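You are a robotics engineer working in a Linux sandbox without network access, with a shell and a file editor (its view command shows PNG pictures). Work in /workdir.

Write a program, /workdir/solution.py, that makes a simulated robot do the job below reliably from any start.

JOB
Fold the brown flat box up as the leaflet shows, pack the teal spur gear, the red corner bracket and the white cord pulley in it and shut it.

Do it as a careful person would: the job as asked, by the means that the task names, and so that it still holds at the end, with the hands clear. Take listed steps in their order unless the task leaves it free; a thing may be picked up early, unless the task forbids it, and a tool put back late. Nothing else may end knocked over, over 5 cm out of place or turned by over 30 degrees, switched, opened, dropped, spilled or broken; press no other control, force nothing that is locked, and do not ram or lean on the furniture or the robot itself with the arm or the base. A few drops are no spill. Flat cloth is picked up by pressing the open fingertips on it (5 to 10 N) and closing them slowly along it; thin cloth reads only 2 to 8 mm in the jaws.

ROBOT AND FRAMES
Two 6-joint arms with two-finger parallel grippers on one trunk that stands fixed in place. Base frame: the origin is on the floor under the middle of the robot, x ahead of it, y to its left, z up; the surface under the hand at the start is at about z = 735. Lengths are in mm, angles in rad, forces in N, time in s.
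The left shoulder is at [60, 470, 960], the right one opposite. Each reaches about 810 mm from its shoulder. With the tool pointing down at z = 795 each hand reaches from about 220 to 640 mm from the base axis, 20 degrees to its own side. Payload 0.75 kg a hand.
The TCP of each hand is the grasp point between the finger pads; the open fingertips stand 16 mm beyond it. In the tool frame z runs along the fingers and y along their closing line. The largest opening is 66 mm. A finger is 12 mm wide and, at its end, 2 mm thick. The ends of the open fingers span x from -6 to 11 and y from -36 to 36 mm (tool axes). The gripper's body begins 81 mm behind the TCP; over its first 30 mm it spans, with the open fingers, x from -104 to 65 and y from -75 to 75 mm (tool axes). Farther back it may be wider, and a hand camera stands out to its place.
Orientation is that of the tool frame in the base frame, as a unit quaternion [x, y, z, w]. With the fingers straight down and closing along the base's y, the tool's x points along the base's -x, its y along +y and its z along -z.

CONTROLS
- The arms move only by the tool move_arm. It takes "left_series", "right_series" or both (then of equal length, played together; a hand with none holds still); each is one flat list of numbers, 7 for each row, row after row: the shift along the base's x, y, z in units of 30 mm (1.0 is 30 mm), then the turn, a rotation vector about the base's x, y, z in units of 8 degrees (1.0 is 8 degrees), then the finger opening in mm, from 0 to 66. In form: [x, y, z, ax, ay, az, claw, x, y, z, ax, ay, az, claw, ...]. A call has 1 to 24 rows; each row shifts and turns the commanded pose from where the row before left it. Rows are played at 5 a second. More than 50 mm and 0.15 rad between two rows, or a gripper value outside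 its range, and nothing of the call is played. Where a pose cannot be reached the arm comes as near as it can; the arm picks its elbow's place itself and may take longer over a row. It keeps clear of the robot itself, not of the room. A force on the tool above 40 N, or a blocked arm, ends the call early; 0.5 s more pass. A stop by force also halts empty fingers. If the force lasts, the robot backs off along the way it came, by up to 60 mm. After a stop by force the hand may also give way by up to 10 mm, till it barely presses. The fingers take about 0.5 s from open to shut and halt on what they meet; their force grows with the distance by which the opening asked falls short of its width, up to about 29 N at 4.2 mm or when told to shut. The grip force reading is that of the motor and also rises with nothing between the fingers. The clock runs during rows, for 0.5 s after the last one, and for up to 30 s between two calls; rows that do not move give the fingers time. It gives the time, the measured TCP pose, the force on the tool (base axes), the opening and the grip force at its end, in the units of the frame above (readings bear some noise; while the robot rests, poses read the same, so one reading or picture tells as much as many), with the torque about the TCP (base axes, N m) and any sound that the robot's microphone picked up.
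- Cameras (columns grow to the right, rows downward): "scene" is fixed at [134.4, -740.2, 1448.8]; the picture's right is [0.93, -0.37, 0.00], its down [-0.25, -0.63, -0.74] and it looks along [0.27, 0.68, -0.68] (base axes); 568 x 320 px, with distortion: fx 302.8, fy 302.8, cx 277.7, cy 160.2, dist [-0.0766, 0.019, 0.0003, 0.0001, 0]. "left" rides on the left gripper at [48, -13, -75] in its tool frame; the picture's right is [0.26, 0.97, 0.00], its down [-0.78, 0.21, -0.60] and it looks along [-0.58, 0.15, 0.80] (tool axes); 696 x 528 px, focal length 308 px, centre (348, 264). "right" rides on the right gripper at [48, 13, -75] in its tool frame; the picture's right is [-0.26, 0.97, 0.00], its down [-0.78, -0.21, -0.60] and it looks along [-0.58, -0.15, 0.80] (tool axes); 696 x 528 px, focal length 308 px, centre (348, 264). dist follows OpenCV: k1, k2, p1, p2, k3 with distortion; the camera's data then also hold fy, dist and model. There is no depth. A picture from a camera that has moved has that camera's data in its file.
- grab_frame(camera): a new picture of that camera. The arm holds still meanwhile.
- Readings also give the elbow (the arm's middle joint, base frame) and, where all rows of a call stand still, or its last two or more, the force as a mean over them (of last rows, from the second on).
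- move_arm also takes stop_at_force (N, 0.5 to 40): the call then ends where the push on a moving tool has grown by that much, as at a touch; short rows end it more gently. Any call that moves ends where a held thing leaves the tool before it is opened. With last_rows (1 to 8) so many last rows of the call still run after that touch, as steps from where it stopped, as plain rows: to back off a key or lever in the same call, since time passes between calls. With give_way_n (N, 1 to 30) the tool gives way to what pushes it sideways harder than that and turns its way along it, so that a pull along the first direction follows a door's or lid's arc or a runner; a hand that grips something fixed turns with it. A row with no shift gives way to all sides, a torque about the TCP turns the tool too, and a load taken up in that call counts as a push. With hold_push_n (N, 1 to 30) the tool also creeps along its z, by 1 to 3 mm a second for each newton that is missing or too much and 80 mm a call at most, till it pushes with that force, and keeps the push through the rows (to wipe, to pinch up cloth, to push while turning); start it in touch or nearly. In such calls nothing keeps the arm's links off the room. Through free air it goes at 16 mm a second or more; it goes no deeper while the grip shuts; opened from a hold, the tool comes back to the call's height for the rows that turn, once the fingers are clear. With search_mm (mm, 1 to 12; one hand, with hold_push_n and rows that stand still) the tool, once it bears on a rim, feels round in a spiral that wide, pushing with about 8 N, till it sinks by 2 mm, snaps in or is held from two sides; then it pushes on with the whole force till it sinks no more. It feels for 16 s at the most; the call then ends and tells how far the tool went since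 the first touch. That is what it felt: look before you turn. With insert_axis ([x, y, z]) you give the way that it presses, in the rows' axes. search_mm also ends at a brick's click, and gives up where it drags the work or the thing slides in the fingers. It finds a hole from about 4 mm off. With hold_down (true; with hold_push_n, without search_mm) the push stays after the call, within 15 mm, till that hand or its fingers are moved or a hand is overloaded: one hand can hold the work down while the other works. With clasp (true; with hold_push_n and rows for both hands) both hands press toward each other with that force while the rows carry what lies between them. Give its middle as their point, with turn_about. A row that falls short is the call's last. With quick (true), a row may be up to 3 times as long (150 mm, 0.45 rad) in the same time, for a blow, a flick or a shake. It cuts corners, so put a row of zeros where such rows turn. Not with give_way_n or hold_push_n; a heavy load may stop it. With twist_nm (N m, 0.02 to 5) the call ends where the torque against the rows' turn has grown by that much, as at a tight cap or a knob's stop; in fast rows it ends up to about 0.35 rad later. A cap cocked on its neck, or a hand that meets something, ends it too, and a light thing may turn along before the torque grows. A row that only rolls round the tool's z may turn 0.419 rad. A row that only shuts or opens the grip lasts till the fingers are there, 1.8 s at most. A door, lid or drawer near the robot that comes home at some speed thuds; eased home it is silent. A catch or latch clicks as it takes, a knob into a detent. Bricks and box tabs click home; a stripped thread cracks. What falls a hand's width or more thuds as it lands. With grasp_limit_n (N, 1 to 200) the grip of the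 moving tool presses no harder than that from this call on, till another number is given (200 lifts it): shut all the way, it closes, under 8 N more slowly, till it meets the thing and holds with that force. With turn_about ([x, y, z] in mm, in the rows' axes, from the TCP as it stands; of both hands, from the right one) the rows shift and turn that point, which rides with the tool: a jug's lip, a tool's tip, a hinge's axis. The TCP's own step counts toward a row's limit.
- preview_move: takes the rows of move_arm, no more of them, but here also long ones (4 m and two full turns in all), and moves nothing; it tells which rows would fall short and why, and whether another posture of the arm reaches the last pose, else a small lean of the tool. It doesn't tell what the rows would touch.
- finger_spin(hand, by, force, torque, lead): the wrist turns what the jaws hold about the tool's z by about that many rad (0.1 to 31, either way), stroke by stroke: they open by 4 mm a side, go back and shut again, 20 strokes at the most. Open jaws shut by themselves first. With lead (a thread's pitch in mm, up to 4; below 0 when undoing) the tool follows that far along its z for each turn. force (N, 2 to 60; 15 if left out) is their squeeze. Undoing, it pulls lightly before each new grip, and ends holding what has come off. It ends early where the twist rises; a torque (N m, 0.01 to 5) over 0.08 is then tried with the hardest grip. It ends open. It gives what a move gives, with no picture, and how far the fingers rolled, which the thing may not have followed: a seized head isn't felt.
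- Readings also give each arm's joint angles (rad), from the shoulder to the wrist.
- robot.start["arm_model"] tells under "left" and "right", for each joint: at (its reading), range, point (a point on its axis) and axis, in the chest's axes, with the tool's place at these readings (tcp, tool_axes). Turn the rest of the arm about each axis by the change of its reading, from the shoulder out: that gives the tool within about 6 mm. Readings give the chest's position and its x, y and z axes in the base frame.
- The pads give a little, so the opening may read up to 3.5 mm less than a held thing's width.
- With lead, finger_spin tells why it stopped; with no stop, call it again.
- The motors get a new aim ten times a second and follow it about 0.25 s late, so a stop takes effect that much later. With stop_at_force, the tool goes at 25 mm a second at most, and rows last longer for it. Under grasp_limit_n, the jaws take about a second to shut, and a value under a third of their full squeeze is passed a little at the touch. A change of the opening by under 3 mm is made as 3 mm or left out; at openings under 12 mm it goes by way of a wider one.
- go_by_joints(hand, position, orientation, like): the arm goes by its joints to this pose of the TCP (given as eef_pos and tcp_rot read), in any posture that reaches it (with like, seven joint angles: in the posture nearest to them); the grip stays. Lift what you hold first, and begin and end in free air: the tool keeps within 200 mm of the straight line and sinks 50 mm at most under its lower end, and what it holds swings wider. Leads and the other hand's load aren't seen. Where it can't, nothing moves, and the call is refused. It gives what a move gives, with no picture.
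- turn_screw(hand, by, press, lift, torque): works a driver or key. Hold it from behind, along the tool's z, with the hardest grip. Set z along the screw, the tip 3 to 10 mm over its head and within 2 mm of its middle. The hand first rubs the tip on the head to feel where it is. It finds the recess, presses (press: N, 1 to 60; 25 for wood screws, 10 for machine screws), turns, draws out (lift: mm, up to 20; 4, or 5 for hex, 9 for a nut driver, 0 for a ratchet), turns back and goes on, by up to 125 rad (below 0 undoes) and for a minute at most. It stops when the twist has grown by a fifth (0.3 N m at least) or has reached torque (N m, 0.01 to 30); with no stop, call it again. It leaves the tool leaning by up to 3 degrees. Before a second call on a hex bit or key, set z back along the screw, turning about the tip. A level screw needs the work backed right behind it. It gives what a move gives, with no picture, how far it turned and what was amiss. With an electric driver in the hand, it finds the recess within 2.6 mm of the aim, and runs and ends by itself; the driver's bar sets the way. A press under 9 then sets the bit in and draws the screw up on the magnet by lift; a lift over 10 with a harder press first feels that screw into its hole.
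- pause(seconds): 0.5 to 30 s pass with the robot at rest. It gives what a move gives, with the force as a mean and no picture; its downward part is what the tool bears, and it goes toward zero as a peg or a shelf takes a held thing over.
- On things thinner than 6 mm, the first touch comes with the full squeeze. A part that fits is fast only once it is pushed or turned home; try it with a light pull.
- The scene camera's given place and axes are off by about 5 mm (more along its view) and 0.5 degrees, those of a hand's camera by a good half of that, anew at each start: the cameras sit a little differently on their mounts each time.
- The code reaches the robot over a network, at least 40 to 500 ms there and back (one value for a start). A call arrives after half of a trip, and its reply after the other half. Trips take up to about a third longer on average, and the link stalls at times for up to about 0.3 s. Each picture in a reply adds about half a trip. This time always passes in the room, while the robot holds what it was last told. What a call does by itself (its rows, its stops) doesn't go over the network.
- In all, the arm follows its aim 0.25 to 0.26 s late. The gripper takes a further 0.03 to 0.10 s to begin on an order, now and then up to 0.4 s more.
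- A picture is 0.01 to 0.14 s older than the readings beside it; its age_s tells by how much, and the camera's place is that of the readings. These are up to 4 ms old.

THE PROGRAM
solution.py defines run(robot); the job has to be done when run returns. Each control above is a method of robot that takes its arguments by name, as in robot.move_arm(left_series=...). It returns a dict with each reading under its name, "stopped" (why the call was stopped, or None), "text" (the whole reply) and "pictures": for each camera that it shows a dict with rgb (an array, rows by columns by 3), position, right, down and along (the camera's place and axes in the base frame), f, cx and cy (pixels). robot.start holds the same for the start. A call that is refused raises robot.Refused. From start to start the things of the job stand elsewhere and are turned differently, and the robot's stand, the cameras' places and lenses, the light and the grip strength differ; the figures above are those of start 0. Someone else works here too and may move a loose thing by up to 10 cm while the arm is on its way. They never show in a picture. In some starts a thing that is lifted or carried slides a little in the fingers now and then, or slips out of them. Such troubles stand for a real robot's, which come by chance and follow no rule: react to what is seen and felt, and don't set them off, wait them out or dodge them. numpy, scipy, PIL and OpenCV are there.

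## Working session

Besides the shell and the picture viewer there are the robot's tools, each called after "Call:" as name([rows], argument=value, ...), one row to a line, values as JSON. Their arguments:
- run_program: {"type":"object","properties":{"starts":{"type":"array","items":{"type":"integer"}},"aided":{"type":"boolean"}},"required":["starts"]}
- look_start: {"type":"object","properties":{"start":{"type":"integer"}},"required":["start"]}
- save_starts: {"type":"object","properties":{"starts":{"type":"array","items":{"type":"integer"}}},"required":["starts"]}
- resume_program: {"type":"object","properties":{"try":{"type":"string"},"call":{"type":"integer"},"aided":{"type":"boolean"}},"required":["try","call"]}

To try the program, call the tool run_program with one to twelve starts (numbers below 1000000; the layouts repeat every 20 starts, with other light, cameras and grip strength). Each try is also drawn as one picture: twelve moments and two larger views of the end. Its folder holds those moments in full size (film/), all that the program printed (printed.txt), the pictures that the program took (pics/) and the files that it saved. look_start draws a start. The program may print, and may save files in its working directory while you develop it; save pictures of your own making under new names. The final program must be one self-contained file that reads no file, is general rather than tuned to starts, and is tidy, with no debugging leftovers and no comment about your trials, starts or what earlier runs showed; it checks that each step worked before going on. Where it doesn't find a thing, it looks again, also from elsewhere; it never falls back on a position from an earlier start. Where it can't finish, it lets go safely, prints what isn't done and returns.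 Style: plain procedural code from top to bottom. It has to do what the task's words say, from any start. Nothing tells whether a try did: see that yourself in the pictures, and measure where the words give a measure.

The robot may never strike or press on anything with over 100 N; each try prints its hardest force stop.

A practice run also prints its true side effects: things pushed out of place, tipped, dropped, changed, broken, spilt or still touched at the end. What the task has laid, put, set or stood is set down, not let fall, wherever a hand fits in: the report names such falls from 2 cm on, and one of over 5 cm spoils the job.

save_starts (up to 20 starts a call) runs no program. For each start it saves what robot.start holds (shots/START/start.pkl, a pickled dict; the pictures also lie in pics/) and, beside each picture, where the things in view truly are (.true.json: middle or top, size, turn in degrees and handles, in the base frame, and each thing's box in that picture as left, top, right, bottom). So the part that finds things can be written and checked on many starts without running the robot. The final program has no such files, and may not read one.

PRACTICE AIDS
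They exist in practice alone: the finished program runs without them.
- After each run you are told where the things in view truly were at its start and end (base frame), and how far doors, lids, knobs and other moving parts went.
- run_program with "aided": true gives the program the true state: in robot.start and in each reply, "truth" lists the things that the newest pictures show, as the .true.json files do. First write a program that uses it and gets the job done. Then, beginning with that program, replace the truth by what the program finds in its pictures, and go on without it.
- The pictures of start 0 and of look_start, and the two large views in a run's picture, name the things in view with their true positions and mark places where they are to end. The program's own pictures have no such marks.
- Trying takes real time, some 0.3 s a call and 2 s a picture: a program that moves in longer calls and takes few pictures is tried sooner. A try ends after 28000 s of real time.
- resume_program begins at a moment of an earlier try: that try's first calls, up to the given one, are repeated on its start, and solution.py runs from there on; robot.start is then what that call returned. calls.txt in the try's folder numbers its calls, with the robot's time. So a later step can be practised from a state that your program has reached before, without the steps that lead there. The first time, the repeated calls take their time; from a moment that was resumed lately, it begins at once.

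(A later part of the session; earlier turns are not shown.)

```bash
cd /workdir; cat src/a_arm.py src/b_move.py
```

```text
"""Fold the flat mailer box, pack the three parts in it and shut it.

Lengths are in mm, forces in N.  Angles are in degrees where a step names them and in rad in the
estimate.  The box frame lies on the table under the middle of the box's floor: Y points to the
front wall, X to the side that is far from the robot, Z up.
"""
from types import SimpleNamespace

import cv2
import numpy as np
from scipy.ndimage import map_coordinates
from scipy.spatial.transform import Rotation

S = SimpleNamespace()  # all that the program knows, filled in by begin()
HANDS = ('left', 'right')
TABLE = 735.0
DEG = np.pi / 180

# ---------------------------------------------------------------- geometry of the arms

MIRROR = {'left': -1.0, 'right': 1.0}
SHOULDER = {'left': np.array([60.0, 470, 960]), 'right': np.array([60.0, -470, 960])}
UPPER_ARM, FOREARM, HAND = np.array([59.55, 0, 300]), 300.0, 199.8
JOINT_MIN = np.array([-3.0, -1.75, 0.36, -3.0, -1.8, -3.0])
JOINT_MAX = np.array([3.0, 1.19, 3.05, 3.0, 2.15, 3.0])
TIP = np.array([3.4, 0, 15.3])  # middle of the shut fingertips' end, tool frame
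OPEN = 66.0


def rot(vector):
    return cv2.Rodrigues(np.array(vector, float))[0]


def unrot(R):
    return Rotation.from_matrix(R).as_rotvec()


def rot_y(a):
    return rot([0, a, 0])


def rot_z(a):
    return rot([0, 0, a])


def unit(v):
    return np.array(v, float) / np.linalg.norm(v)


def chain(hand, q):
    """TCP, tool axes, and a point and the axis of each joint."""
    m, shoulder = MIRROR[hand], SHOULDER[hand]
    R0 = rot_z(m * q[0])
    R1 = R0 @ rot_y(q[1])
    R2 = R1 @ rot_y(q[2])
    R3 = R2 @ rot_z(m * q[3])
    R4 = R3 @ rot_y(q[4])
    R5 = R4 @ rot_z(m * q[5])
    elbow = shoulder + R1 @ UPPER_ARM
    wrist = elbow + FOREARM * R2[:, 2]
    points = np.array([shoulder, shoulder, elbow, wrist, wrist, wrist])
    axes = np.array([[0, 0, m], R0[:, 1], R1[:, 1], m * R2[:, 2], R3[:, 1], m * R4[:, 2]])
    return wrist + HAND * R5[:, 2], R5, points, axes


def jacobian(hand, q):
    tcp, _, points, axes = chain(hand, q)
    return np.vstack([np.cross(axes, tcp - points).T, axes.T])


def inverse(hand, tcp, R):
    """Joint angles for a TCP pose, with the arm stretched toward it if it lies too far."""
    m, w = MIRROR[hand], tcp - HAND * R[:, 2] - SHOULDER[hand]
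    upper, crank = np.linalg.norm(UPPER_ARM), np.arctan2(UPPER_ARM[0], UPPER_ARM[2])
    bend = np.arccos(np.clip((w @ w - upper ** 2 - FOREARM ** 2) / (2 * upper * FOREARM), -1, 1))
    q1 = (np.arctan2(np.hypot(w[0], w[1]), w[2]) - crank
          - np.arctan2(FOREARM * np.sin(bend), upper + FOREARM * np.cos(bend)))
    waist = np.arctan2(w[1], w[0])
    M = (rot_z(waist) @ rot_y(q1 + bend + crank)).T @ R
    return np.array([m * waist, q1, bend + crank, m * np.arctan2(M[1, 2], M[0, 2]),
                     np.arccos(np.clip(M[2, 2], -1, 1)), m * np.arctan2(M[2, 1], -M[2, 0])])


def tool(yaw, lean=0.0, toward=0.0):
    """Fingers down with the camera looking along heading yaw, then the tips leant toward a heading."""
    t = toward * DEG
    return rot(lean * DEG * np.array([np.sin(t), -np.cos(t), 0])) @ rot_z(yaw * DEG) @ np.diag([-1.0, 1, -1])


# The estimate S.x (covariance S.P) holds for each arm its joints' zero errors, its base's shift and
# turn and its camera's shift and turn; then the scene camera's, the box's pose and its creases' angles.
ARM = {'left': slice(0, 18), 'right': slice(18, 36)}
SCENE, BOX, CREASES = slice(36, 42), slice(42, 45), slice(45, 59)
ARM_SPREAD = np.r_[np.array([1.2, 0.7, 0.7, 2.5, 2.5, 2.5]) * DEG, 6, 6, 3, [0.3 * DEG] * 3, 4, 4, 4, [0.3 * DEG] * 3]


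def true_tool(hand, q, x):
    """Where the TCP truly is when the motors read q."""
    c = x[ARM[hand]]
    tcp, R = chain(hand, q + c[:6])[:2]
    base = rot(c[9:12])
    return SHOULDER[hand] + base @ (tcp - SHOULDER[hand]) + c[6:9], base @ R


def motor_angles(hand, tcp, R):
    c = S.x[ARM[hand]]
    base = rot(c[9:12])
    return inverse(hand, SHOULDER[hand] + base.T @ (tcp - c[6:9] - SHOULDER[hand]), base.T @ R) - c[:6]


def reachable(hand, tip, R):
    q = motor_angles(hand, tip - R @ TIP, R)
    return bool((q > JOINT_MIN).all() and (q < JOINT_MAX).all() and q[2] > 0.5 and q[4] > 0.3)


def read_pose(hand):
    return np.array(S.reply[hand + '_eef_pos']), Rotation.from_quat(S.reply[hand + '_tcp_rot']).as_matrix()


def read_angles(hand):
    return inverse(hand, *read_pose(hand))


def where(hand):
    """True place of the point of the tool that is being steered."""
    tcp, R = true_tool(hand, read_angles(hand), S.x)
    return tcp + R @ S.point[hand]


# ---------------------------------------------------------------- moving the soft arms

STIFFNESS = np.array([82, 210, 245, 43, 82, 20]) * 1000.0  # N mm / rad
# How far the joints lag their command: a constant pose offset (6), sag under three masses, friction (6).
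LAG = np.array([-1, 0, -2, 0, 0, 0, -0.6, -0.9, -0.1, 4.3, 11.3, 9, 3, 3, 4])
LAG_SPREAD = np.array([1.5, 1.5, 3, 3, 3, 7, 0.15, 0.08, 0.03, 1, 1, 1, 0.7, 0.7, 1.3])
NO_FORCE = np.zeros(3)


def lag_terms(hand, q, way):
    _, R, points, axes = chain(hand, q)
    masses = ((points[2], 2), (points[3], 3), (points[3] + 100 * R[:, 2], 6))
    weight = np.array([np.sum(axes * np.cross(p - points, [0, 0, -9.81]), 1) * (np.arange(6) < n)
                       for p, n in masses]).T
    weight[:, 2] -= weight[:, 1]
    load = np.ones(6)
    load[1] = 0.22 + abs(weight[1] @ [1, 1.5, 1]) / 9500
    J = np.linalg.pinv(jacobian(hand, q))
    sag = weight / np.array([43, 265, 227, 10, 37, 10])[:, None]
    return np.hstack([J[:, :3], J[:, 3:] @ R / 1000, sag / 1000, np.diag(way * load) / 1000])


def learn_lag(hand):
    """After a move through free air: refine the lag model by where the arm came to rest."""
    A = lag_terms(hand, S.angles[hand], S.way[hand])
    miss = inverse(hand, *S.command[hand]) - read_angles(hand) - A @ S.lag[hand]
    if S.angles[hand][4] < 0.4 or abs(miss).max() > 0.03:
        return
    noise = np.array([1.5, 1.6, 2.2, 2.2, 2.5, 2.8]) / 1000 * np.where(abs(S.way[hand]) > 0.99, 1, 4)
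    P = S.lag_cov[hand] + np.diag(LAG_SPREAD * 0.05) ** 2
    K = P @ A.T @ np.linalg.inv(A @ P @ A.T + np.diag(noise ** 2))
    S.lag[hand] = S.lag[hand] + K @ miss
    S.lag_cov[hand] = P - K @ A @ P


def steer(hand, point):
    """From now on the aims of this hand mean this point of the tool."""
    place, R, grip, force = S.aim[hand]
    S.aim[hand] = (place + R @ (point - S.point[hand]), R, grip, force)
    S.point[hand] = np.array(point, float)


def aim(place, R, grip, force=NO_FORCE):
    return np.array(place, float), R, grip, np.array(force, float)


def blend(a, b, t):
    return aim(a[0] + (b[0] - a[0]) * t, rot(unrot(b[1] @ a[1].T) * t) @ a[1], a[2] + (b[2] - a[2]) * t,
               a[3] + (b[3] - a[3]) * t)


def row_for(hand, target):
    """One row of move_arm that makes up for the joints' lag and presses with the target's force."""
    place, R, grip, force = target
    q = motor_angles(hand, place - R @ S.point[hand], R)
    S.way[hand] = np.clip(S.way[hand] + (q - S.angles[hand]) / 0.002, -1, 1)
    S.angles[hand] = q
    torque = jacobian(hand, q).T @ np.r_[force, np.cross(R @ S.point[hand], force)]
    tcp, R = chain(hand, q + lag_terms(hand, q, S.way[hand]) @ S.lag[hand] + torque / STIFFNESS)[:2]
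    shift, turn = tcp - S.command[hand][0], unrot(R @ S.command[hand][1].T)
    part = min(1, 48 / (np.linalg.norm(shift) + 1e-9), 0.145 / (np.linalg.norm(turn) + 1e-9))
    S.command[hand] = (S.command[hand][0] + part * shift, rot(part * turn) @ S.command[hand][1])
    return [float(v) for v in np.r_[part * shift / 30, part * turn / (8 * DEG), np.clip(grip, 0, OPEN)]]


def move(step=25.0, wait=0, free=False, **paths):
    """Lead one hand or both through aims (one, or a list), by rows of at most step mm."""
    paths = {h: [S.aim[h]] + (p if isinstance(p, list) else [p]) for h, p in paths.items()}
    rows = {h: [] for h in paths}
    for i in range(1, max(len(p) for p in paths.values())):
        legs = {h: (p[min(i - 1, len(p) - 1)], p[min(i, len(p) - 1)]) for h, p in paths.items()}
        count = max(max(np.linalg.norm(b[0] - a[0]) / step, np.linalg.norm(unrot(b[1] @ a[1].T)) / 0.1,
                        np.linalg.norm(b[3] - a[3]) / 3, abs(b[2] - a[2]) / 15) for a, b in legs.values())
        count = max(1, int(np.ceil(count - 0.01)))
        for k in range(1, count + 1):
            for h, (a, b) in legs.items():
                rows[h].append(row_for(h, blend(a, b, k / count)))
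    for h, path in paths.items():
        S.aim[h] = path[-1]
        rows[h] += [row_for(h, path[-1]) for _ in range(wait)]
    for first in range(0, len(rows[h]), 24):
        S.reply = S.robot.move_arm(**{h + '_series': sum(r[first:first + 24], []) for h, r in rows.items()})
        if S.reply['stopped']:
            for h in rows:
                S.command[h] = read_pose(h)
                S.aim[h] = aim(where(h), true_tool(h, read_angles(h), S.x)[1], S.aim[h][2])
            return False
    if free:
        for h in rows:
            learn_lag(h)
    return True
```

```bash
cd /workdir; cat src/c_see.py src/d_cal.py
```

```text
# ---------------------------------------------------------------- the box's panels


def both_halves(half):
    return half + [(-x, y) for x, y in half[::-1]]


def mirrored(outline, mx, my=1):
    return [(mx * x, my * y) for x, y in outline][::mx * my]


SIDE = [(91.5, -84), (144.5, -84), (144.5, 84), (91.5, 84)]
EAR = [(94.7, 83.3), (142.6, 83.3), (142.6, 123.1), (132.6, 143.2), (94.7, 143.2)]
WING = [(86, -296.5), (132, -278.8), (132, -195.5), (122.9, -177.5), (114, -163.8), (104.9, -153.8), (96, -147.9),
        (86, -146)]
# name: parent, direction in which it lies from its crease, the crease's distance, outline on the flat blank
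PANELS = {
    'floor': (None, None, 0, both_halves([(91.5, -86.5), (91.5, 86.5)])),
    'far side': ('floor', (1, 0, 0), 91.5, SIDE),
    'near side': ('floor', (-1, 0, 0), 91.5, mirrored(SIDE, -1)),
    'far front ear': ('far side', (0, 1, 0), 83.3, EAR),
    'far back ear': ('far side', (0, -1, 0), 83.3, mirrored(EAR, 1, -1)),
    'near front ear': ('near side', (0, 1, 0), 83.3, mirrored(EAR, -1)),
    'near back ear': ('near side', (0, -1, 0), 83.3, mirrored(EAR, -1, -1)),
    'front wall': ('floor', (0, 1, 0), 86.5, both_halves([(92.8, 86.5), (92.8, 139.4)])),
    'wall top': ('front wall', (0, 1, 0), 139.4, both_halves([(89, 139.4), (88.7, 146.4)])),
    'inner wall': ('wall top', (0, 1, 0), 146.4, both_halves(
        [(88.7, 146.4), (85.9, 197.4), (68.2, 197.5), (65.7, 200.5), (35.3, 200.5), (32.3, 197.5)])),
    'back wall': ('floor', (0, -1, 0), 86.5, both_halves([(91.5, -139.9), (91.5, -86.5)])),
    'lid': ('back wall', (0, -1, 0), 139.9, both_halves([(87, -303.3), (87, -139.9)])),
    'far wing': ('lid', (1, 0, 0), 86, WING),
    'near wing': ('lid', (-1, 0, 0), 86, mirrored(WING, -1)),
    'flap': ('lid', (0, -1, 0), 303.3, both_halves([(70.5, -347), (82.2, -303.3)])),
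}
NAMES = list(PANELS)
INDEX = {name: CREASES.start + i for i, name in enumerate(NAMES[1:])}
HALF_CARD = 1.5


def edge_samples(spacing=4.0):
    """Points along all panels' edges on the flat blank, their outward normals and their panels."""
    points, normals, owners = [], [], []
    for i, name in enumerate(NAMES):
        outline = np.array(PANELS[name][3], float)
        for a, b in zip(outline, np.roll(outline, -1, 0)):
            count, d = int(np.ceil(np.linalg.norm(b - a) / spacing)), unit(b - a)
            points += [[*(a + (b - a) * (k + 0.5) / count), 0] for k in range(count)]
            normals += [[d[1], -d[0], 0]] * count
            owners += [i] * count
    return np.array(points), np.array(normals), np.array(owners)


EDGE, EDGE_NORMAL, EDGE_PANEL = edge_samples()


def panel_frames(x):
    """For each panel the turn and shift that take the flat blank's mid-plane to the base frame."""
    bx, by, yaw = x[BOX]
    frames = {'floor': (rot_z(yaw), np.array([bx, by, TABLE + HALF_CARD]))}
    for name in NAMES[1:]:
        parent, (dx, dy, _), distance, _ = PANELS[name]
        R, shift = frames[parent]
        fold, pivot = rot([dy * x[INDEX[name]], -dx * x[INDEX[name]], 0]), np.array([dx, dy, 0]) * distance
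        frames[name] = (R @ fold, shift + R @ (pivot - fold @ pivot))
    return frames


def placed(x, points, owners):
    frames = list(panel_frames(x).values())
    turns, shifts = np.array([f[0] for f in frames]), np.array([f[1] for f in frames])
    return np.einsum('nij,nj->ni', turns[owners], points) + shifts[owners]


def box_axes():
    return rot_z(S.x[BOX][2])


def at(x, y, z):
    """A point of the box frame in the base frame."""
    return np.array([*S.x[BOX][:2], TABLE]) + box_axes() @ [x, y, z]


def in_box(point):
    return box_axes().T @ (point - at(0, 0, 0))


def angle(name):
    return S.x[INDEX[name]] / DEG


def doubt(part, spread):
    """Forget what was known about this part of the estimate, down to the given spread."""
    index = np.atleast_1d(np.arange(len(S.x))[part])
    S.P[index, index] += np.square(spread)


def expect(name, degrees, spread):
    S.x[INDEX[name]] = degrees * DEG
    doubt(INDEX[name], spread * DEG)


# ---------------------------------------------------------------- cameras


def prepare(name, picture):
    """Add to a picture what the fits need: the camera's mount, and where card, mat and fingers show."""
    u, _, v = np.linalg.svd(np.array([picture['right'], picture['down'], picture['along']], float).T)
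    view = SimpleNamespace(name=name, R=u @ v, place=np.array(picture['position'], float),
                           focal=np.array([picture['f'], picture.get('fy', picture['f'])]),
                           centre=np.array([picture['cx'], picture['cy']]), dist=picture.get('dist'))
    view.rgb = cv2.GaussianBlur(np.asarray(picture['rgb'], np.float32), (0, 0), 0.7)
    r, g, b = np.moveaxis(view.rgb + 4, 2, 0)
    view.free = np.ones(r.shape, np.uint8)
    if name in HANDS:
        view.q = read_angles(name)
        tcp, R = chain(name, view.q)[:2]
        view.R, view.place = R.T @ view.R, R.T @ (view.place - tcp)
        for side in (1, -1):
            finger = [(x, side * (S.reply[name + '_opening'] / 2 + y), z)
                      for z, xs, ys in ((17, (-4, 11), (-2, 4)), (-40, (-26, 22), (-2, 28))) for x in xs for y in ys]
            corners = pixels(view, (view.R, view.place + view_shift(name)), np.array(finger))[0]
            cv2.fillConvexPoly(view.free, cv2.convexHull(corners.astype(np.int32)), 0)
    view.card = ((r > 1.1 * g) & (r < 1.9 * g) & (r > 1.35 * b) & (r > 30) & (view.free > 0)).astype(np.float32)
    view.mat = ((g > 1.15 * r) & (g > 25) & (view.free > 0)).astype(np.float32)
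    return view


def view_shift(hand):
    return S.x[ARM[hand]][12:15]


def snap(name):
    return prepare(name, S.robot.grab_frame(camera=name)['pictures'][name])


def camera(view, x):
    """True axes and place of the camera that took this view."""
    if view.name == 'scene':
        return rot(x[SCENE][3:]) @ view.R, view.place + x[SCENE][:3]
    c = x[ARM[view.name]]
    tcp, R = true_tool(view.name, view.q, x)
    return R @ view.R @ rot(c[15:18]), tcp + R @ (view.place + c[12:15])


def to_pixels(view, local):
    uv = local[..., :2] / np.maximum(local[..., 2:], 10)
    if view.dist is not None:
        r2 = np.minimum(np.sum(uv ** 2, -1, keepdims=True), 2)
        uv = uv * (1 + view.dist[0] * r2 + view.dist[1] * r2 ** 2)
    return view.centre + view.focal * uv


def pixels(view, pose, points):
    local = (points - pose[1]) @ pose[0]
    return to_pixels(view, local), local[..., 2]


def sample(image, uv, order=1):
    return map_coordinates(image, [uv[..., 1], uv[..., 0]], order=order, cval=0)


def from_above(view, image, height, cell):
    """The image laid on a level plane over the table; also the base x and y of its rows and columns."""
    xs, ys = np.arange(60, 820, cell), np.arange(-760, 520, cell)
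    grid = np.stack([*np.meshgrid(xs, ys, indexing='ij'), np.full((len(xs), len(ys)), TABLE + height)], -1)
    uv, depth = pixels(view, camera(view, S.x), grid)
    return (sample(image, uv) * (depth > 20)).astype(np.float32), xs, ys


# ---------------------------------------------------------------- finding the box in a view


def find_blank(views):
    """Match the flat blank's shape, at every place and turn, to the card that the views show."""
    cell, half = 5.0, 80
    layers = [from_above(v, v.card - v.mat, 3, cell) for v in views]
    seen = cv2.copyMakeBorder(np.clip(sum(layer[0] for layer in layers), -1, 1), *[half] * 4, cv2.BORDER_CONSTANT)
    best = (-np.inf,)
    for yaw in np.arange(-180, 180, 3) * DEG:
        shape = np.zeros((2 * half + 1, 2 * half + 1), np.float32)
        for panel in PANELS.values():
            corners = np.array(panel[3]) @ rot_z(yaw)[:2, :2].T / cell + half
            cv2.fillPoly(shape, [np.round(corners[:, ::-1] * 16).astype(np.int32)], 1, shift=4)
        rim = cv2.dilate(shape, np.ones((11, 11))) - shape
        core = cv2.erode(shape, np.ones((11, 11)))
        _, score, _, (col, row) = cv2.minMaxLoc(cv2.matchTemplate(seen, shape - 0.7 * core - rim, cv2.TM_CCORR))
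        best = max(best, (score, layers[0][1][row], layers[0][2][col], yaw))
    return best


def silhouette(view, x):
    """The edge samples that stand against the background: flat points, panels, pixels, image normals."""
    pose = camera(view, x)
    up = np.array([0, 0, HALF_CARD])
    middle = placed(x, EDGE, EDGE_PANEL)
    facing = np.sign(np.sum((placed(x, EDGE + up, EDGE_PANEL) - middle) * (pose[1] - middle), 1))
    points = EDGE + facing[:, None] * up
    uv, depth = pixels(view, pose, placed(x, points, EDGE_PANEL))
    along = pixels(view, pose, placed(x, points + np.cross(up, EDGE_NORMAL), EDGE_PANEL))[0] - uv
    normal = along[:, ::-1] * [-1, 1] * facing[:, None] / (np.linalg.norm(along, axis=1)[:, None] + 1e-9)
    covered = np.zeros(view.card.shape, np.uint8)
    for i in range(len(NAMES)):
        cv2.fillPoly(covered, [np.round(np.clip(uv[EDGE_PANEL == i], -5000, 5000) * 4).astype(np.int32)], 1, shift=2)
    keep = (depth > 30) & (sample(covered, uv + 3 * normal, 0) + sample(covered, uv + 7 * normal, 0) == 0)
    return points[keep], EDGE_PANEL[keep], uv[keep], normal[keep]


def derivative(function, x, index):
    y = function(x)
    columns = []
    for i in index:
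        nudged = x.copy()
        nudged[i] += 1e-4
        columns.append((function(nudged) - y) / 1e-4)
    return y, np.array(columns).T


def box_in_camera(view, x):
    R, place = camera(view, x)
    box_R, box_place = panel_frames(x)['floor']
    return R.T @ box_R, R.T @ (box_place - place)


def rough_fit(view, index):
    """Search the whole doubt about box and camera for the pose that best parts card from mat."""
    R0, t0 = box_in_camera(view, S.x)

    def twist(x):
        R, t = box_in_camera(view, x)
        return np.r_[unrot(R @ R0.T), t - t0]

    J = derivative(twist, S.x, index)[1]
    P = S.P[np.ix_(index, index)]
    prior = J @ P @ J.T + np.diag(np.r_[[1e-6] * 3, [0.1] * 3])
    points, owners, _, normal = silhouette(view, S.x)
    if len(points) < 20:
        return S.x
    pick = np.linspace(0, len(points) - 1, 160).astype(int)
    local, normal = (placed(S.x, points[pick], owners[pick]) - at(0, 0, HALF_CARD)) @ box_axes() @ R0.T, normal[pick]
    random = np.random.default_rng(0)
    mean, cov = np.zeros(6), 1.5 * prior
    for blur in (16, 12, 9, 7, 5, 4, 3, 2, 2):
        card, mat = (cv2.GaussianBlur(m, (0, 0), blur) for m in (view.card, view.mat))
        tries = random.multivariate_normal(mean, cov, 900)
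        uv = to_pixels(view, local @ Rotation.from_rotvec(tries[:, :3]).as_matrix().transpose(0, 2, 1)
                       + (t0 + tries[:, 3:])[:, None])
        inner, outer = uv - 1.3 * blur * normal, uv + 1.3 * blur * normal
        score = np.sum(sample(card, inner, 0) * sample(mat, outer, 0), 1)
        score -= 0.3 * np.sum(tries @ np.linalg.inv(prior) * tries, 1)
        elite = tries[np.argsort(-score)[:40]]
        mean, cov = elite.mean(0), 1.6 * np.cov(elite.T) + 0.02 * cov
    x = S.x.copy()
    x[index] += P @ J.T @ np.linalg.solve(prior, mean)
    return x


def find_edges(view, uv, normal, reach):
    """Along each normal, the strongest step from card to background; also which samples could show one."""
    steps = np.arange(-reach - 3, reach + 3.01, 0.5)
    line = uv[:, None] + normal[:, None] * steps[:, None]
    level = sample(view.rgb[..., 0] - 0.7 * view.rgb[..., 2], line)
    fall = level[:, :-2] - level[:, 2:]
    n, k = np.arange(len(uv)), fall[:, 5:-5].argmax(1) + 5
    before, peak, after = fall[n, k - 1], fall[n, k], fall[n, k + 1]
    offset = steps[k + 1] + 0.25 * (before - after) / np.minimum(before - 2 * peak + after, -1e-6)
    found = uv + normal * offset[:, None]
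    clear = sample(view.free, line, 0).min(1) > 0
    good = (clear & (peak >= before) & (peak >= after) & (peak > 0.1 * level[n, k - 4])
            & (sample(view.card, found - 2.5 * normal, 0) > 0)
            & (sample(view.mat, found + 3 * normal, 0) + sample(view.mat, found + 7 * normal, 0) > 0))
    known = view.card + view.mat
    shown = clear & (sample(known, uv - 4 * normal, 0) > 0) & (sample(known, uv + 7 * normal, 0) > 0)
    return found, good, shown


def fine_fit(view, x, index):
    """Iterated Kalman update by the outline's edges.  Gives estimate, covariance, and hits and chances by panel."""
    size = len(index)
    information = np.zeros((size + 6, size + 6))
    information[:size, :size] = np.linalg.inv(S.P[np.ix_(index, index)])
    information[size:, size:] = np.diag(np.r_[[0.06 * DEG] * 3, [0.3] * 3] ** -2)
    x = np.r_[x, np.zeros(6)]  # the last six take up this one picture's own pose error
    start, free = np.r_[S.x, np.zeros(6)], np.r_[index, len(S.x) + np.arange(6)]
    for reach in (9, 6, 4, 2.5):
        points, owners, uv, normal = silhouette(view, x)
        found, good, shown = find_edges(view, uv, normal, reach)

        def misses(x):
            R, place = camera(view, x)
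            uv = pixels(view, (R @ rot(x[-6:-3]), place + x[-3:]), placed(x, points, owners))[0]
            return np.sum((uv - found) * normal, 1)

        miss, J = derivative(misses, x, free)
        change = np.zeros(size + 6)
        for _ in range(6):
            weight = good / (1 + ((miss + J @ change) / (reach / 4)) ** 2) / 1.0 ** 2
            H = information + J.T @ (J * weight[:, None])
            change = -np.linalg.solve(H, information @ (x - start)[free] + J.T @ (weight * miss))
        x[free] += change
    hit = good & (abs(miss + J @ change) < 1.5)
    prior, posterior = S.P[np.ix_(index, index)], np.linalg.inv(H)[:size, :size]
    gain = S.P[:, index] @ information[:size, :size]
    return (S.x + gain @ (x - start)[index], S.P - gain @ (prior - posterior) @ gain.T,
            np.bincount(owners[hit], minlength=len(NAMES)), np.bincount(owners[shown | hit], minlength=len(NAMES)))


def fit(view):
    """Improve the estimate by one view, if the box's outline is found in it.  Gives the hits by panel."""
    index = np.r_[SCENE if view.name == 'scene' else ARM[view.name], BOX, CREASES]
    x, P, hits, chances = fine_fit(view, rough_fit(view, index), index)
    S.last = hits, chances
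    if hits.sum() < 40 or hits.sum() < 0.7 * chances.sum():
        return None
    S.x, S.P = x, (P + P.T) / 2
    return dict(zip(NAMES, hits))


# ---------------------------------------------------------------- getting ready

SIGHT = np.array([-0.43, 0, 0.9])  # the part of a hand's picture that the fingers leave free, tool axes
LENS = np.array([48.0, 0, -75])


def begin(robot):
    S.robot, S.reply = robot, robot.start
    S.x = np.zeros(CREASES.stop)
    S.P = np.diag(np.r_[ARM_SPREAD, ARM_SPREAD, [5] * 3, [0.5 * DEG] * 3, 8, 8, 2 * DEG, [0.1 * DEG] * 14] ** 2)
    S.point = {h: TIP for h in HANDS}
    S.command = {h: (read_pose(h)[0] + [0, 0, 6], tool(0)) for h in HANDS}
    S.angles = {h: read_angles(h) for h in HANDS}
    S.aim = {h: aim(where(h), read_pose(h)[1], OPEN) for h in HANDS}
    S.way = {h: np.zeros(6) for h in HANDS}
    S.lag = {h: LAG.copy() for h in HANDS}
    S.lag_cov = {h: np.diag(LAG_SPREAD ** 2) for h in HANDS}


def parked(hand):
    return aim([270, -310 * MIRROR[hand], 960], tool(25 * MIRROR[hand]), OPEN)


def heading(hand, point):
    """Direction from this hand's shoulder to a point."""
    dx, dy = point[:2] - SHOULDER[hand][:2]
    return np.arctan2(dy, dx) / DEG


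def view_of(hand, target, R, distance):
    """An aim from which this hand's camera sees the target, shifted toward the shoulder till it is in reach."""
    tip = target - R @ (SIGHT * distance + LENS - TIP)
    tip[2] = max(tip[2], TABLE + 125)
    tip[0] = np.clip(tip[0], 230, 480)
    for _ in range(40):
        if reachable(hand, tip, R):
            break
        tip[:2] += 10 * unit(np.array([250, -250 * MIRROR[hand]]) - tip[:2])
    return aim(tip, R, OPEN)


def calibrate(hand):
    """Look at the flat blank in varied postures, which tells how this arm and its camera truly sit."""
    good = 0
    for turn, lean, toward, distance in ((0, 0, 0, 380), (0, 15, 180, 330), (-45, 20, 60, 300), (-85, 25, 0, 270),
                                         (-30, 25, -70, 270), (0, 25, 0, 260), (45, 20, -60, 300), (85, 25, 0, 270),
                                         (30, 25, 70, 270), (0, 0, 0, 250)):
        target = at(0, -60 + 70 * -MIRROR[hand], 0)
        radial = heading(hand, target)
        R = tool(radial + turn, lean, radial + toward)
        move(free=True, **{hand: view_of(hand, target, R, distance)})
        good += fit(snap(hand)) is not None
    return good >= 6
```

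```bash
cd /workdir; cat src/e_fold.py src/f_steps.py; cat dev/hooks.py dev/dry.py; cat mk.sh dry.sh; cat dev/d2.py dev/x5.py dev/x2.py
```

```text
# ---------------------------------------------------------------- hands on the card

YIELD = 190.0  # N mm at which a full-length crease gives
ELASTIC = 19.0  # degrees of bend at which it does
UP = np.array([0.0, 0, 1])
PRESS = 22.0  # N with which one hand holds the card down while the other works


def overfold(rest):
    """How far a crease has to be held folded to spring back to this angle."""
    return min(180.0, (rest + 5.5) / 0.63)


def box_tool(yaw, lean=0.0, toward=0.0):
    return box_axes() @ tool(yaw, lean, toward)


def go_to(hand, target, height=130):
    """Travel to an aim through free air, no lower than this height over the table on the way."""
    steer(hand, TIP)
    place, R, grip, _ = S.aim[hand]
    z = max(TABLE + height, min(place[2], target[0][2]))
    path = [aim([*place[:2], max(z, place[2])], R, grip), aim([*target[0][:2], max(z, target[0][2])], *target[1:3])]
    return move(free=True, **{hand: path + [target]})


def withdraw(hand):
    move(**{hand: aim(*S.aim[hand][:3])})
    go_to(hand, parked(hand))


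def hold(hand, x, y, R, force=PRESS):
    """Press the card on the table with the shut fingertips."""
    low = 3 + 5.3 * abs(R[2, 0]) + 2 * abs(R[2, 1])
    go_to(hand, aim(at(x, y, low + 12), R, 0))
    move(step=4, **{hand: [aim(at(x, y, low), R, 0), aim(at(x, y, low), R, 0, -force * UP)]})


def work(hand, holder, path, **options):
    """Lead a hand along a path while the holder, pressing on the card, takes up part of its push."""
    place, R, grip, force = S.aim[holder]
    against = [aim(place, R, grip, [*(-0.45 * p[3][:2]), force[2]]) for p in path]
    return move(**{hand: path, holder: against}, **options)


def swing(name, side):
    """For a panel whose parent lies flat: a point of its crease, its level direction, its length."""
    _, out, distance, outline = PANELS[name]
    across_box = side * np.array([abs(out[1]), abs(out[0]), 0])
    return at(*(distance * np.array(out) + across_box + HALF_CARD * UP)), box_axes() @ out


def swung(out, degrees):
    """Directions along a panel and across it, the way it folds."""
    c, s = np.cos(degrees * DEG), np.sin(degrees * DEG)
    return out * c + UP * s, UP * c - out * s


def by_finger(place, R, out, grip, force=NO_FORCE):
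    """An aim for the inner edge of the fingertip that lies toward out."""
    return aim(place - R[:, 1] * np.sign(R[:, 1] @ out) * grip / 2, R, grip, force)


def raise_edge(hand, holder, crease, out, length, R, push, elastic=ELASTIC):
    """Crease a flat panel a little by the friction of one open finger that pushes on its edge."""
    rim = crease + length * out - UP
    go_to(hand, by_finger(rim + 6 * out + 12 * UP, R, out, OPEN))
    move(step=3, **{hand: [by_finger(rim + 4.5 * out, R, out, OPEN, -f * UP) for f in (0, 3)]})
    felt = UP * (where(hand) - S.aim[hand][0])
    first = min(5, push)
    work(hand, holder, [by_finger(rim + felt, R, out, OPEN, -first * out - f * UP) for f in (3, 0)], step=2)
    rep('land', hand, holder)
    path = []
    for part in np.linspace(0, 1.25, 11)[1:]:
        along, across = swung(out, part * elastic)
        force = across * YIELD / length * min(1, part) - along * min(push, first + 14 * part)
        path.append(by_finger(crease + felt + length * along - across, R, out, OPEN, force))
    work(hand, holder, path, step=4, wait=14)
    rep('raised', hand, holder)
    slipped = (path[-1][0] - where(hand)) @ along > 9
    place = where(hand) + 20 * UP * slipped
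    work(hand, holder, [aim(place, R, OPEN), by_finger(rim + 8 * out + UP * (place - rim), R, out, OPEN)], step=10)
    return felt


def pushing(crease, out, length, R, degrees, moment, grip=None):
    """An aim whose outer finger leans a panel over to this angle, against this moment of its crease."""
    along, across = swung(out, degrees)
    place = crease + length * along - HALF_CARD * across - 10 * (along if degrees > 90 else UP)
    place[2] = max(place[2], crease[2] - 0.5)
    way = across if degrees > 80 else unit(0.18 * UP - out)
    force = way * moment / (way @ across) / (length - 10 * (degrees > 90))
    return by_finger(place, R, out, np.interp(degrees, (40, 90), (OPEN, 26)) if grip is None else grip, force)


def fold_flat(name, hand, holder, lift_at, push_at, length, yaw, rest):
    crease, out = swing(name, lift_at)
    R = box_tool(yaw, 5, np.arctan2(*-np.array(PANELS[name][1])[1::-1]) / DEG)
    felt = raise_edge(hand, holder, crease, out, length, R, 12)
    rep('lifted', hand)
    clear_report('lift ' + name)
    over, crease = overfold(rest), swing(name, push_at)[0] + felt
    rim = crease + (length + 6) * out
    work(hand, holder, [by_finger(rim + z * UP, R, out, OPEN) for z in (12, 0)], step=6)
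    work(hand, holder, [pushing(crease, out, length, R, a, YIELD * np.clip((a - 6) / ELASTIC, 0, 1))
                        for a in np.arange(6, 61, 6)], step=6)
    rep('60', hand, holder)
    R = box_tool(yaw)
    work(hand, holder, [pushing(crease, out, length, R, a, YIELD) for a in np.linspace(70, over - 8, 9)], step=10)
    target, across = pushing(crease, out, length, R, over, 0)[0], swung(out, over)[1]
    moment, held = YIELD, 0
    for _ in range(20):
        work(hand, holder, [pushing(crease, out, length, R, over, moment)], wait=1)
        short = (target - where(hand)) @ across
        rep(('over', round(moment), round(short, 1)), hand)
        moment += np.clip(15 * short, -60, 50) * (abs(short) > 0.7)
        held += short < 1.5
        if held == 6 or moment > 3.5 * YIELD:
            break
    expect(name, over, 0)
    work(hand, holder, [pushing(crease, out, length, R, a, 0) for a in np.linspace(over - 10, rest - 12, 7)], step=10)
    expect(name, rest, 4)
    rep('folded', hand)
    clear_report('push ' + name)


def riding(name, degrees, point, R):
    """Place and axes of something that rides with a panel, given on the flat blank."""
    x = S.x.copy()
    x[INDEX[name]] = degrees * DEG
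    turn, shift = panel_frames(x)[name]
    return turn @ [*point, 0] + shift, turn @ R


def astride(pointing, face):
    """Tool axes on the flat blank: the fingers point along a heading and close across the card."""
    z, y = rot_z(pointing * DEG)[:, 0], face * UP
    return np.array([np.cross(y, z), y, z]).T


def bend(hand, name, point, R, rest):
    """Pinch a standing panel, fold it beyond the angle wanted, let it spring back and let go."""
    start, over = angle(name), overfold(rest)
    place, axes = riding(name, start, point, R)
    go_to(hand, aim(place - 35 * axes[:, 2], axes, 40), 100)
    move(step=12, **{hand: aim(place, axes, 40)})
    move(wait=2, **{hand: aim(place, axes, 0)})
    rep('pinched', hand)
    move(step=8, **{hand: [aim(*riding(name, a, point, R), 0) for a in np.linspace(start, over, 32)]})
    S.reply = S.robot.pause(seconds=8)
    rep('over', hand)
    move(step=8, **{hand: [aim(*riding(name, a, point, R), 0) for a in np.linspace(over, rest, 12)]})
    place, axes = riding(name, rest, point, R)
    move(wait=2, **{hand: aim(place, axes, 20)})
    move(step=15, **{hand: aim(place - 40 * axes[:, 2], axes, 20)})
    expect(name, rest, 4)
    rep('bent', hand)
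    clear_report(name)


def reaching(hand, points):
    """The most upright tool axes with which this hand works at all these points with a well bent elbow."""
    radial = heading(hand, np.mean(points, 0))
    for lean in range(0, 41, 5):
        R = tool(radial, lean, radial)
        if all(motor_angles(hand, p - R @ TIP, R)[2] > 1.05 for p in points):
            break
    return R


def slide(goal, spots):
    """Drag the box to a pose, with each hand's fingertips pressing on a spot of the flat card."""
    poses = np.linspace(S.x[BOX], goal, 13)
    paths = {}
    for hand, (x, y) in spots.items():
        points = np.array([[*p[:2], TABLE] + rot_z(p[2]) @ [x, y, 0] for p in poses])
        R = reaching(hand, points)
        hold(hand, x, y, R, 11)
        way = unit(points[-1] - points[0] + 1e-6) * min(1, np.linalg.norm(points[-1] - points[0]) / 4)
        paths[hand] = [aim([*p[:2], S.aim[hand][0][2]], R, 0, 3.6 * way - 11 * UP) for p in points]
    move(step=8, wait=1, **paths)
    rep('slid', *spots)
    move(**{h: aim(where(h), S.aim[h][1], 0) for h in spots})
    S.x[BOX] = goal
    doubt(BOX, [12, 12, 3 * DEG])
    clear_report('slide')


# ---------------------------------------------------------------- the leaflet's steps


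def fold_side(name):
    m = PANELS[name][1][0]
    hand, holder = ('right', 'left')[::m]
    half = 90 - 90 * m
    hold(holder, -45 * m, -30 * m, box_tool(half - 90, 29, half - 50))
    fold_flat(name, hand, holder, -48 * m, -70 * m, 53, half + 90, 88)
    for ear in (name.replace('side', 'front ear'), name.replace('side', 'back ear')):
        expect(ear, -20, 10)
    withdraw(hand)
    withdraw(holder)


def fold_ear(name, hand):
    m, end = (1 if 'far' in name else -1), (1 if 'front' in name else -1)
    face = m * end * (-1 if m > 0 or end < 0 else 1) * (1 if name != 'near front ear' else 1)
    face = {'far front ear': -1, 'far back ear': 1, 'near front ear': -1, 'near back ear': 1}[name]
    bend(hand, name, (122 * m, 124 * end), astride(90 + 90 * m, face), 86)


def fold_ears(end):
    hand, holder = ('left', 'right')[::end]
    hold(holder, 0, -150 * end, box_tool(0, 20, 80 * end), 12)
    for side in ('far', 'near'):
        fold_ear(side + (' front ear' if end > 0 else ' back ear'), hand)
    withdraw(hand)
    withdraw(holder)


# ---- development hooks
import pickle,time,os,copy
D=SimpleNamespace(log=[],calls=0,truth={},t0=time.time())
def fmt(v): return ','.join(f'{x:.1f}' for x in v)
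def say(*a):
    with open('dbg.txt','a') as f: print(*[fmt(x) if isinstance(x,np.ndarray) else (round(x,1) if isinstance(x,float) else x) for x in a],file=f)
class Spy:
    def __init__(s,r): s.r=r;s.start=r.start;s.Refused=r.Refused;s.note(r.start)
    def note(s,r):
        D.fresh={t['name']:t for t in r.get('truth') or []};D.truth.update(D.fresh)
    def __getattr__(s,n):
        def f(**k):
            r=getattr(s.r,n)(**k);D.calls+=1;s.note(r)
            extra=[l for l in r.get('text','').split('\n') if not l.startswith(('left_','right_','chest','time_s','right joints','left joints','stops so far'))]
            if n=='move_arm' and (extra or r['stopped']): say('  !',D.calls,r['stopped'],' '.join(extra)[:200])
            if n=='grab_frame': D.pic=r['pictures'][k['camera']]
            return r
        return f
TN={'far side':'left side','near side':'right side','far front ear':'left front ear','far back ear':'left back ear','near front ear':'right front ear','near back ear':'right back ear','far wing':'left lid wing','near wing':'right lid wing','flap':'lid flap'}
def tang(n):
    t=D.truth.get('brown flat box '+TN.get(n,n));return t['now'] if t else 0.
def abbr(n): return ''.join(w[0] for w in n.split()).upper() if n!='flap' else 'FL'
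def tbox():
    b=D.truth.get('brown flat box');return np.array([*b['centre'][:2],(b['yaw']+360)%360-180]) if b else np.zeros(3)
def state():
    b=D.truth.get('brown flat box',{})
    return f"T[{','.join('%.0f'%v for v in tbox())}{' tilt%s'%b['tilt'] if b.get('tilt') else ''} "+' '.join(f"{abbr(n)}{tang(n):.0f}{'' if 'brown flat box '+TN.get(n,n) in D.fresh else '?'}" for n in NAMES[1:] if abs(tang(n))>1.5)+']'
def est(): return f"E[{fmt(S.x[BOX]/[1,1,DEG])} "+' '.join(f"{abbr(n)}{angle(n):.0f}" for n in NAMES[1:] if abs(angle(n))>1.5)+']'
def rep(tag,*hs): say(tag,*[f"{h[0]} {fmt(in_box(where(h)))} e {fmt(box_axes().T@(S.aim[h][0]-where(h)))} F{np.linalg.norm(S.reply[h+'_wrist_force']):.0f}" for h in hs],state())
def snapshot(): return copy.deepcopy({k:v for k,v in vars(S).items() if k!='robot' and k!='reply'})|{'reply':{k:v for k,v in S.reply.items() if k not in('pictures','arm_model')}}
_snap=snap
def snap(name):
    v=_snap(name);D.log.append(dict(name=name,pic=D.pic,S=snapshot(),truth=copy.deepcopy(D.truth),call=D.calls));return v
_fit=fit
def fit(view):
    t=time.time();r=_fit(view)
    if D.verbose: say(f' fit#{len(D.log)-1}',view.name,'ok' if r else 'BAD',S.last[0].sum(),'/',S.last[1].sum(),est(),state())
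    return r
D.verbose=True
def checkpoint(name):
    pickle.dump((snapshot(),D.truth),open(f'cp_{name}.pkl','wb'));say('== checkpoint',name,'call',D.calls)
def restore(robot,path):
    s,t=pickle.load(open(path,'rb'));vars(S).update(s);S.robot=robot;S.reply=robot.start;D.truth={**t,**D.truth}
def run(robot):
    try: main(Spy(robot))
    finally: pickle.dump(D.log,open('log.pkl','wb'));say('real',round(time.time()-D.t0),'calls',D.calls)
def cheat():
    "estimate := truth + gauge offset"
    S.x[BOX]=(tbox()+D.gauge)*[1,1,DEG]
    for n in NAMES[1:]: S.x[INDEX[n]]=tang(n)*DEG
D.gauge=np.array([3.4,-5.3,0])
# clearance checks (used in real runs and in dry runs)
BODY={'rail':((-22,22),(-75,75),(-111,-81)),'motor':((-28,28),(-30,30),(-228,-111)),'d405':((-106,-22),(-23,23),(-135,-81)),'cam':((22,66),(-24,24),(-111,-70))}
def gboxes(grip):
    B=dict(BODY)
    for s in (1,-1):
        for i,(d0,d1) in enumerate(((0,24),(24,48),(48,72),(72,96))):
            d=(d0+d1)/2;ys=sorted((s*grip/2,s*(grip/2+2+.43*d)))
            B[f'f{i}{s}']=((max(-24,-1.9-.4*d),8.7+.2*d),tuple(ys),(15.3-d1,15.3-d0))
    return B
_gc={}
def gpoints(grip):
    g=round(grip/4)*4
    if g not in _gc:
        P=[];N=[];B=gboxes(g)
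        for n,b in B.items():
            ax=[np.linspace(lo,hi,int((hi-lo)/14)+2) for lo,hi in b]
            p=np.stack(np.meshgrid(*ax,indexing='ij'),-1).reshape(-1,3);a=np.array(b)
            p=p[((p==a[:,0])|(p==a[:,1])).sum(1)>=2];P.append(p);N+=[n]*len(p)
        _gc[g]=(np.vstack(P),np.array(N),np.array(list(B.values())),list(B))
    return _gc[g]
def boxdist(p,B):
    d=np.maximum(B[None,:,:,0]-p[:,None],p[:,None]-B[None,:,:,1]);return np.linalg.norm(np.maximum(d,0),axis=2)+np.minimum(d.max(2),0)
CL={}
def note(k,v,info=''):
    if k not in CL or v<CL[k][0]: CL[k]=(v,info)
def clearance(st):
    W={}
    for h,(q,grip) in st.items():
        tcp,R=true_tool(h,q,S.x);P,N,B,BN=gpoints(grip);pts=chain(h,q)[2]
        arm=pts[2]+np.linspace(0,1,12)[:,None]*(pts[3]-pts[2]);W[h]=(tcp,R,P@R.T+tcp,N,B,BN,arm)
        note(h[0]+'bend',(q[2]-.196)*100);note(h[0]+'q4',q[4]*100);note(h[0]+'lim',min((q-JOINT_MIN)[[0,1,3,5]].min(),(JOINT_MAX-q).min())*100)
        w=W[h][2];body=np.array([n[0]!='f' for n in N])
        d=boxdist(w,np.array([[[-500,176],[-600,600],[0,833]]]))[:,0];note('plate',d.min(),h[0]+N[d.argmin()])
        z=w[body,2]-TABLE;note('table',z.min(),h[0]+N[body][z.argmin()])
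        E=(placed(S.x,EDGE,EDGE_PANEL)-tcp)@R;d=boxdist(E,B[:4]);i,j=np.unravel_index(d.argmin(),d.shape);note('card',d[i,j],h[0]+BN[j]+'/'+abbr(NAMES[EDGE_PANEL[i]]))
    for a,b in (('left','right'),('right','left')):
        d=boxdist((W[a][2]-W[b][0])@W[b][1],W[b][4]);i,j=np.unravel_index(d.argmin(),d.shape);note('hands',d[i,j],f'{a[0]}{W[a][3][i]}/{W[b][5][j]}')
        d=boxdist((W[a][6]-W[b][0])@W[b][1],W[b][4])-35;note('hands',d.min(),a[0]+'arm')
def clear_report(tag):
    lim=dict(lbend=75,rbend=75,lq4=45,rq4=45,llim=15,rlim=15,plate=25,table=20,card=15,hands=40)
    say('CL',tag,*[f'{k}={v:.0f}{"("+i+")" if i else ""}' for k,(v,i) in CL.items() if v<lim[k]]);CL.clear()
D.rows={h:[] for h in HANDS};D.cur={}
_row_for=row_for
def row_for(hand,target):
    r=_row_for(hand,target);D.rows[hand].append((S.angles[hand].copy(),target[2]));return r
_move=move
def move(*a,**k):
    for h in HANDS: D.cur[h]=(S.angles[h].copy(),S.aim[h][2]);D.rows[h]=[]
    r=_move(*a,**k)
    if D.check:
        for i in range(max(len(v) for v in D.rows.values())): clearance({h:(D.rows[h][i] if D.rows[h] else D.cur[h]) for h in HANDS})
    return r
D.check=False
class Fake:
    Refused=Exception
    def __init__(s): s.t=0;s.start=s.reading({'left':np.array([.469,.155,1.665,0,1.342,.466]),'right':np.array([.469,.155,1.665,0,1.342,.466])})
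    def reading(s,q):
        r={'stopped':None,'time_s':s.t,'text':''}
        for h in HANDS:
            tcp,R=chain(h,q[h])[:2];r[h+'_eef_pos']=tcp;r[h+'_tcp_rot']=Rotation.from_matrix(R).as_quat();r[h+'_opening']=S.aim[h][2] if hasattr(S,'aim') else 66
            r[h+'_wrist_force']=r[h+'_ft_torque']=np.zeros(3)
        return r
    def move_arm(s,**k): s.t+=.8+len(next(iter(k.values())))/35;return s.reading(S.angles)
    def pause(s,seconds): s.t+=seconds;return s.reading(S.angles)
def dry(box):
    global say,snap,fit,rep,learn_lag,checkpoint
    say=lambda *a:print(*[fmt(x) if isinstance(x,np.ndarray) else x for x in a]);snap=fit=rep=learn_lag=checkpoint=lambda *a,**k:None
    begin(Fake());S.x[BOX]=np.array(box)*[1,1,DEG];move(left=parked('left'),right=parked('right'));D.check=True
#!/bin/bash
# usage: mk.sh experiment.py [out] -> solution.py with hooks
cd /workdir; cat src/[a-y]_*.py dev/hooks.py dev/dry.py $1 > ${2:-solution.py}; python3 -m py_compile ${2:-solution.py}
#!/bin/bash
cd /workdir; ./mk.sh $1 tmp/dryrun.py && shift && python3 tmp/dryrun.py "$@"
dry((400,-90,-10))
fold_side('far side');fold_side('near side')
slide(np.array([340,-25,0.]),{'left':(0,165),'right':(0,-200)});withdraw('left');withdraw('right')
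fold_ears(1);fold_ears(-1);clear_report('end');print(S.reply['time_s'])
def main(robot):
    restore(robot,'/workdir/runs/020_start12/cp_cal.pkl');D.check=True
    fold_side('far side');snap('scene');say(state());clear_report('');cheat()
    checkpoint('far')
    fold_side('near side');snap('scene');say(state());clear_report('');cheat()
    checkpoint('near')
def main(robot):
    begin(robot)
    move(free=True,left=parked('left'),right=parked('right'))
    D.verbose=False
    v=snap('scene');b=find_blank([v]);S.x[BOX]=b[1:];say(b[0],est(),state());fit(v)
    for h in ('right','left'):
        r=calibrate(h);move(free=True,**{h:parked(h)})
        c=S.x[ARM[h]];say(r,h,c[:6]/DEG,c[6:9],c[9:12]/DEG,c[12:15],c[15:]/DEG,est())
    D.verbose=True
    snap('scene')
    checkpoint('cal')
    fold_side('far side','right','left')
    withdraw('right');snap('scene')
    checkpoint('far')
```

```bash
cd /workdir; ls runs | tail -8; ls tmp pics | head -80; cat runs/025_start12/dbg.txt | head -60; ls runs/025_start12 runs/025_start12/film
```

```text
020_start12
021_start12
022_start12
023_start11
023_start32
023_start9
024_start12
025_start12
pics:

tmp:
P10.pkl
__pycache__
a.png
cal10.pkl
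dryrun.py
f1.py
f10.py
f11.py
f12.py
f13.py
f2.py
f3.py
f4.py
f5.py
f6.py
f7.py
f8.py
f9.py
fit10.pkl
geo.py
lay.py
outline.pkl
pl.py
r0.png
s.png
s1.py
s2.py
s3.py
s4.py
s5.py
s6.py
scenes0.png
scenes1.png
land r 111.8,-47.9,5.0 e -0.1,-0.1,-1.6 F14 l -43.5,-31.7,5.7 e -1.5,1.7,-0.1 F34 T[406,-69,-13 ]
12 r 110.5,-49.2,13.2 e 0.2,1.2,1.2 F16 l -43.9,-32.2,5.7 e -1.1,2.2,-0.1 F31 T[406,-69,-13 FS9]
24 r 107.8,-49.9,24.0 e -0.3,1.9,1.0 F26 l -44.0,-32.4,5.7 e -1.0,2.4,-0.2 F32 T[406,-69,-13 FS21]
36 r 102.9,-50.2,34.2 e -0.8,2.2,0.5 F23 l -44.2,-32.6,5.7 e -0.8,2.6,-0.1 F33 T[405,-69,-13 FS33]
48 r 96.8,-50.4,42.2 e -1.9,2.4,0.9 F21 l -44.2,-32.7,5.7 e -0.8,2.7,-0.1 F30 T[405,-70,-13 FS44]
lifted r 100.4,-49.8,39.9 e 1.1,-0.8,2.5 F13 T[405,-70,-13 FS20]
CL lift far side rbend=52 rlim=13 hands=38(rf31/rail)
('over', 1.0) r 47.5,-75.1,28.9 e -5.5,-0.9,-4.6 F11 T[405,-70,-13 FS141 FFE-13 FBE-13]
('over', np.float64(1.3)) r 46.7,-75.3,27.4 e -4.6,-0.7,-3.1 F14 T[405,-70,-13 FS144 FFE-20 FBE-20]
('over', np.float64(1.6)) r 45.3,-75.5,26.3 e -3.3,-0.5,-2.0 F13 T[405,-70,-13 FS146 FFE-26 FBE-26]
('over', np.float64(1.8)) r 44.9,-75.5,25.6 e -2.9,-0.5,-1.3 F15 T[405,-70,-13 FS147 FFE-28 FBE-28]
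('over', np.float64(1.95)) r 44.7,-75.5,25.4 e -2.7,-0.5,-1.1 F15 T[405,-70,-13 FS147 FFE-30 FBE-29]
('over', np.float64(2.09)) r 43.8,-75.5,24.1 e -1.8,-0.5,0.2 F14 T[405,-70,-13 FS150 FFE-39 FBE-39]
('over', np.float64(2.13)) r 42.5,-75.4,21.8 e -0.5,-0.6,2.5 F13 T[405,-70,-13 FS154 FFE-53 FBE-53]
folded r 87.8,-76.5,41.1 e 0.3,0.5,0.9 F11 T[405,-70,-13 FS90 FFE-25 FBE-25]
CL push far side hands=24(rd405/rail)
T[406,-71,-13 FS90 FFE-25? FBE-25]
CL 
== checkpoint far call 30
land l -109.5,47.6,3.7 e -2.1,0.4,-0.4 F9 r 45.8,31.0,6.6 e -0.8,-1.0,-1.1 F31 T[406,-70,-13 FS89 FFE-25 FBE-25]
12 l -108.1,47.2,14.8 e -2.6,0.8,-0.3 F13 r 45.9,30.8,6.5 e -0.9,-0.8,-1.0 F34 T[407,-70,-13 FS88 NS12 FFE-25 FBE-25]
24 l -105.0,47.7,25.0 e -2.5,0.3,0.0 F14 r 46.0,31.0,6.4 e -1.0,-1.0,-0.9 F31 T[407,-70,-13 FS88 NS23 FFE-25 FBE-25]
lifted l -70.5,69.6,42.1 e -1.6,2.0,-4.4 F9 T[407,-70,-13 FS88 NS7 FFE-25 FBE-25]
CL lift near side card=-4(rcam/FS) hands=34(rrail/f31)
('over', 1.0) l -38.6,81.7,19.2 e -3.4,-5.7,5.1 F15 T[407,-70,-13 FS88 NS7 FFE-25 FBE-25]
('over', np.float64(0.7)) l -37.6,81.2,20.5 e -4.4,-5.2,3.8 F9 T[407,-70,-13 FS88 NS7 FFE-25 FBE-25]
('over', np.float64(0.4)) l -38.5,80.4,20.6 e -3.5,-4.4,3.7 F7 T[407,-70,-13 FS88 NS7 FFE-25 FBE-25]
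('over', np.float64(0.1)) l -38.4,80.3,20.6 e -3.6,-4.3,3.7 F6 T[407,-70,-13 FS88 NS7 FFE-25 FBE-25]
('over', np.float64(-0.2)) l -38.6,79.2,20.6 e -3.4,-3.2,3.7 F3 T[407,-70,-13 FS88 NS7 FFE-25 FBE-25]
('over', np.float64(-0.49)) l -40.2,77.8,20.7 e -1.8,-1.8,3.6 F2 T[407,-70,-13 FS88 NS7 FFE-25 FBE-25]
('over', np.float64(-0.73)) l -41.6,76.4,21.1 e -0.4,-0.4,3.2 F2 T[407,-70,-13 FS88 NS7 FFE-25 FBE-25]
folded l -87.4,75.8,42.7 e -0.8,0.2,-0.7 F15 T[407,-70,-13 FS88 NS7 FFE-25 FBE-25]
CL push near side lbend=74 card=-4(rcam/FS) hands=24(ld405/rail)
T[409,-68,-13 FS88 NS7 FFE-25? FBE-25]
CL  card=-4(rcam/FS)
== checkpoint near call 57
real 99 calls 57
runs/025_start12:
calls.txt
cp_far.pkl
cp_near.pkl
dbg.txt
film
film.png
log.pkl
pics
printed.txt
solution.py

runs/025_start12/film:
00_63s.png
01_68s.png
02_75s.png
03_87s.png
04_100s.png
05_113s.png
06_120s.png
07_133s.png
08_151s.png
09_169s.png
10_179s.png
11_184s.png
```

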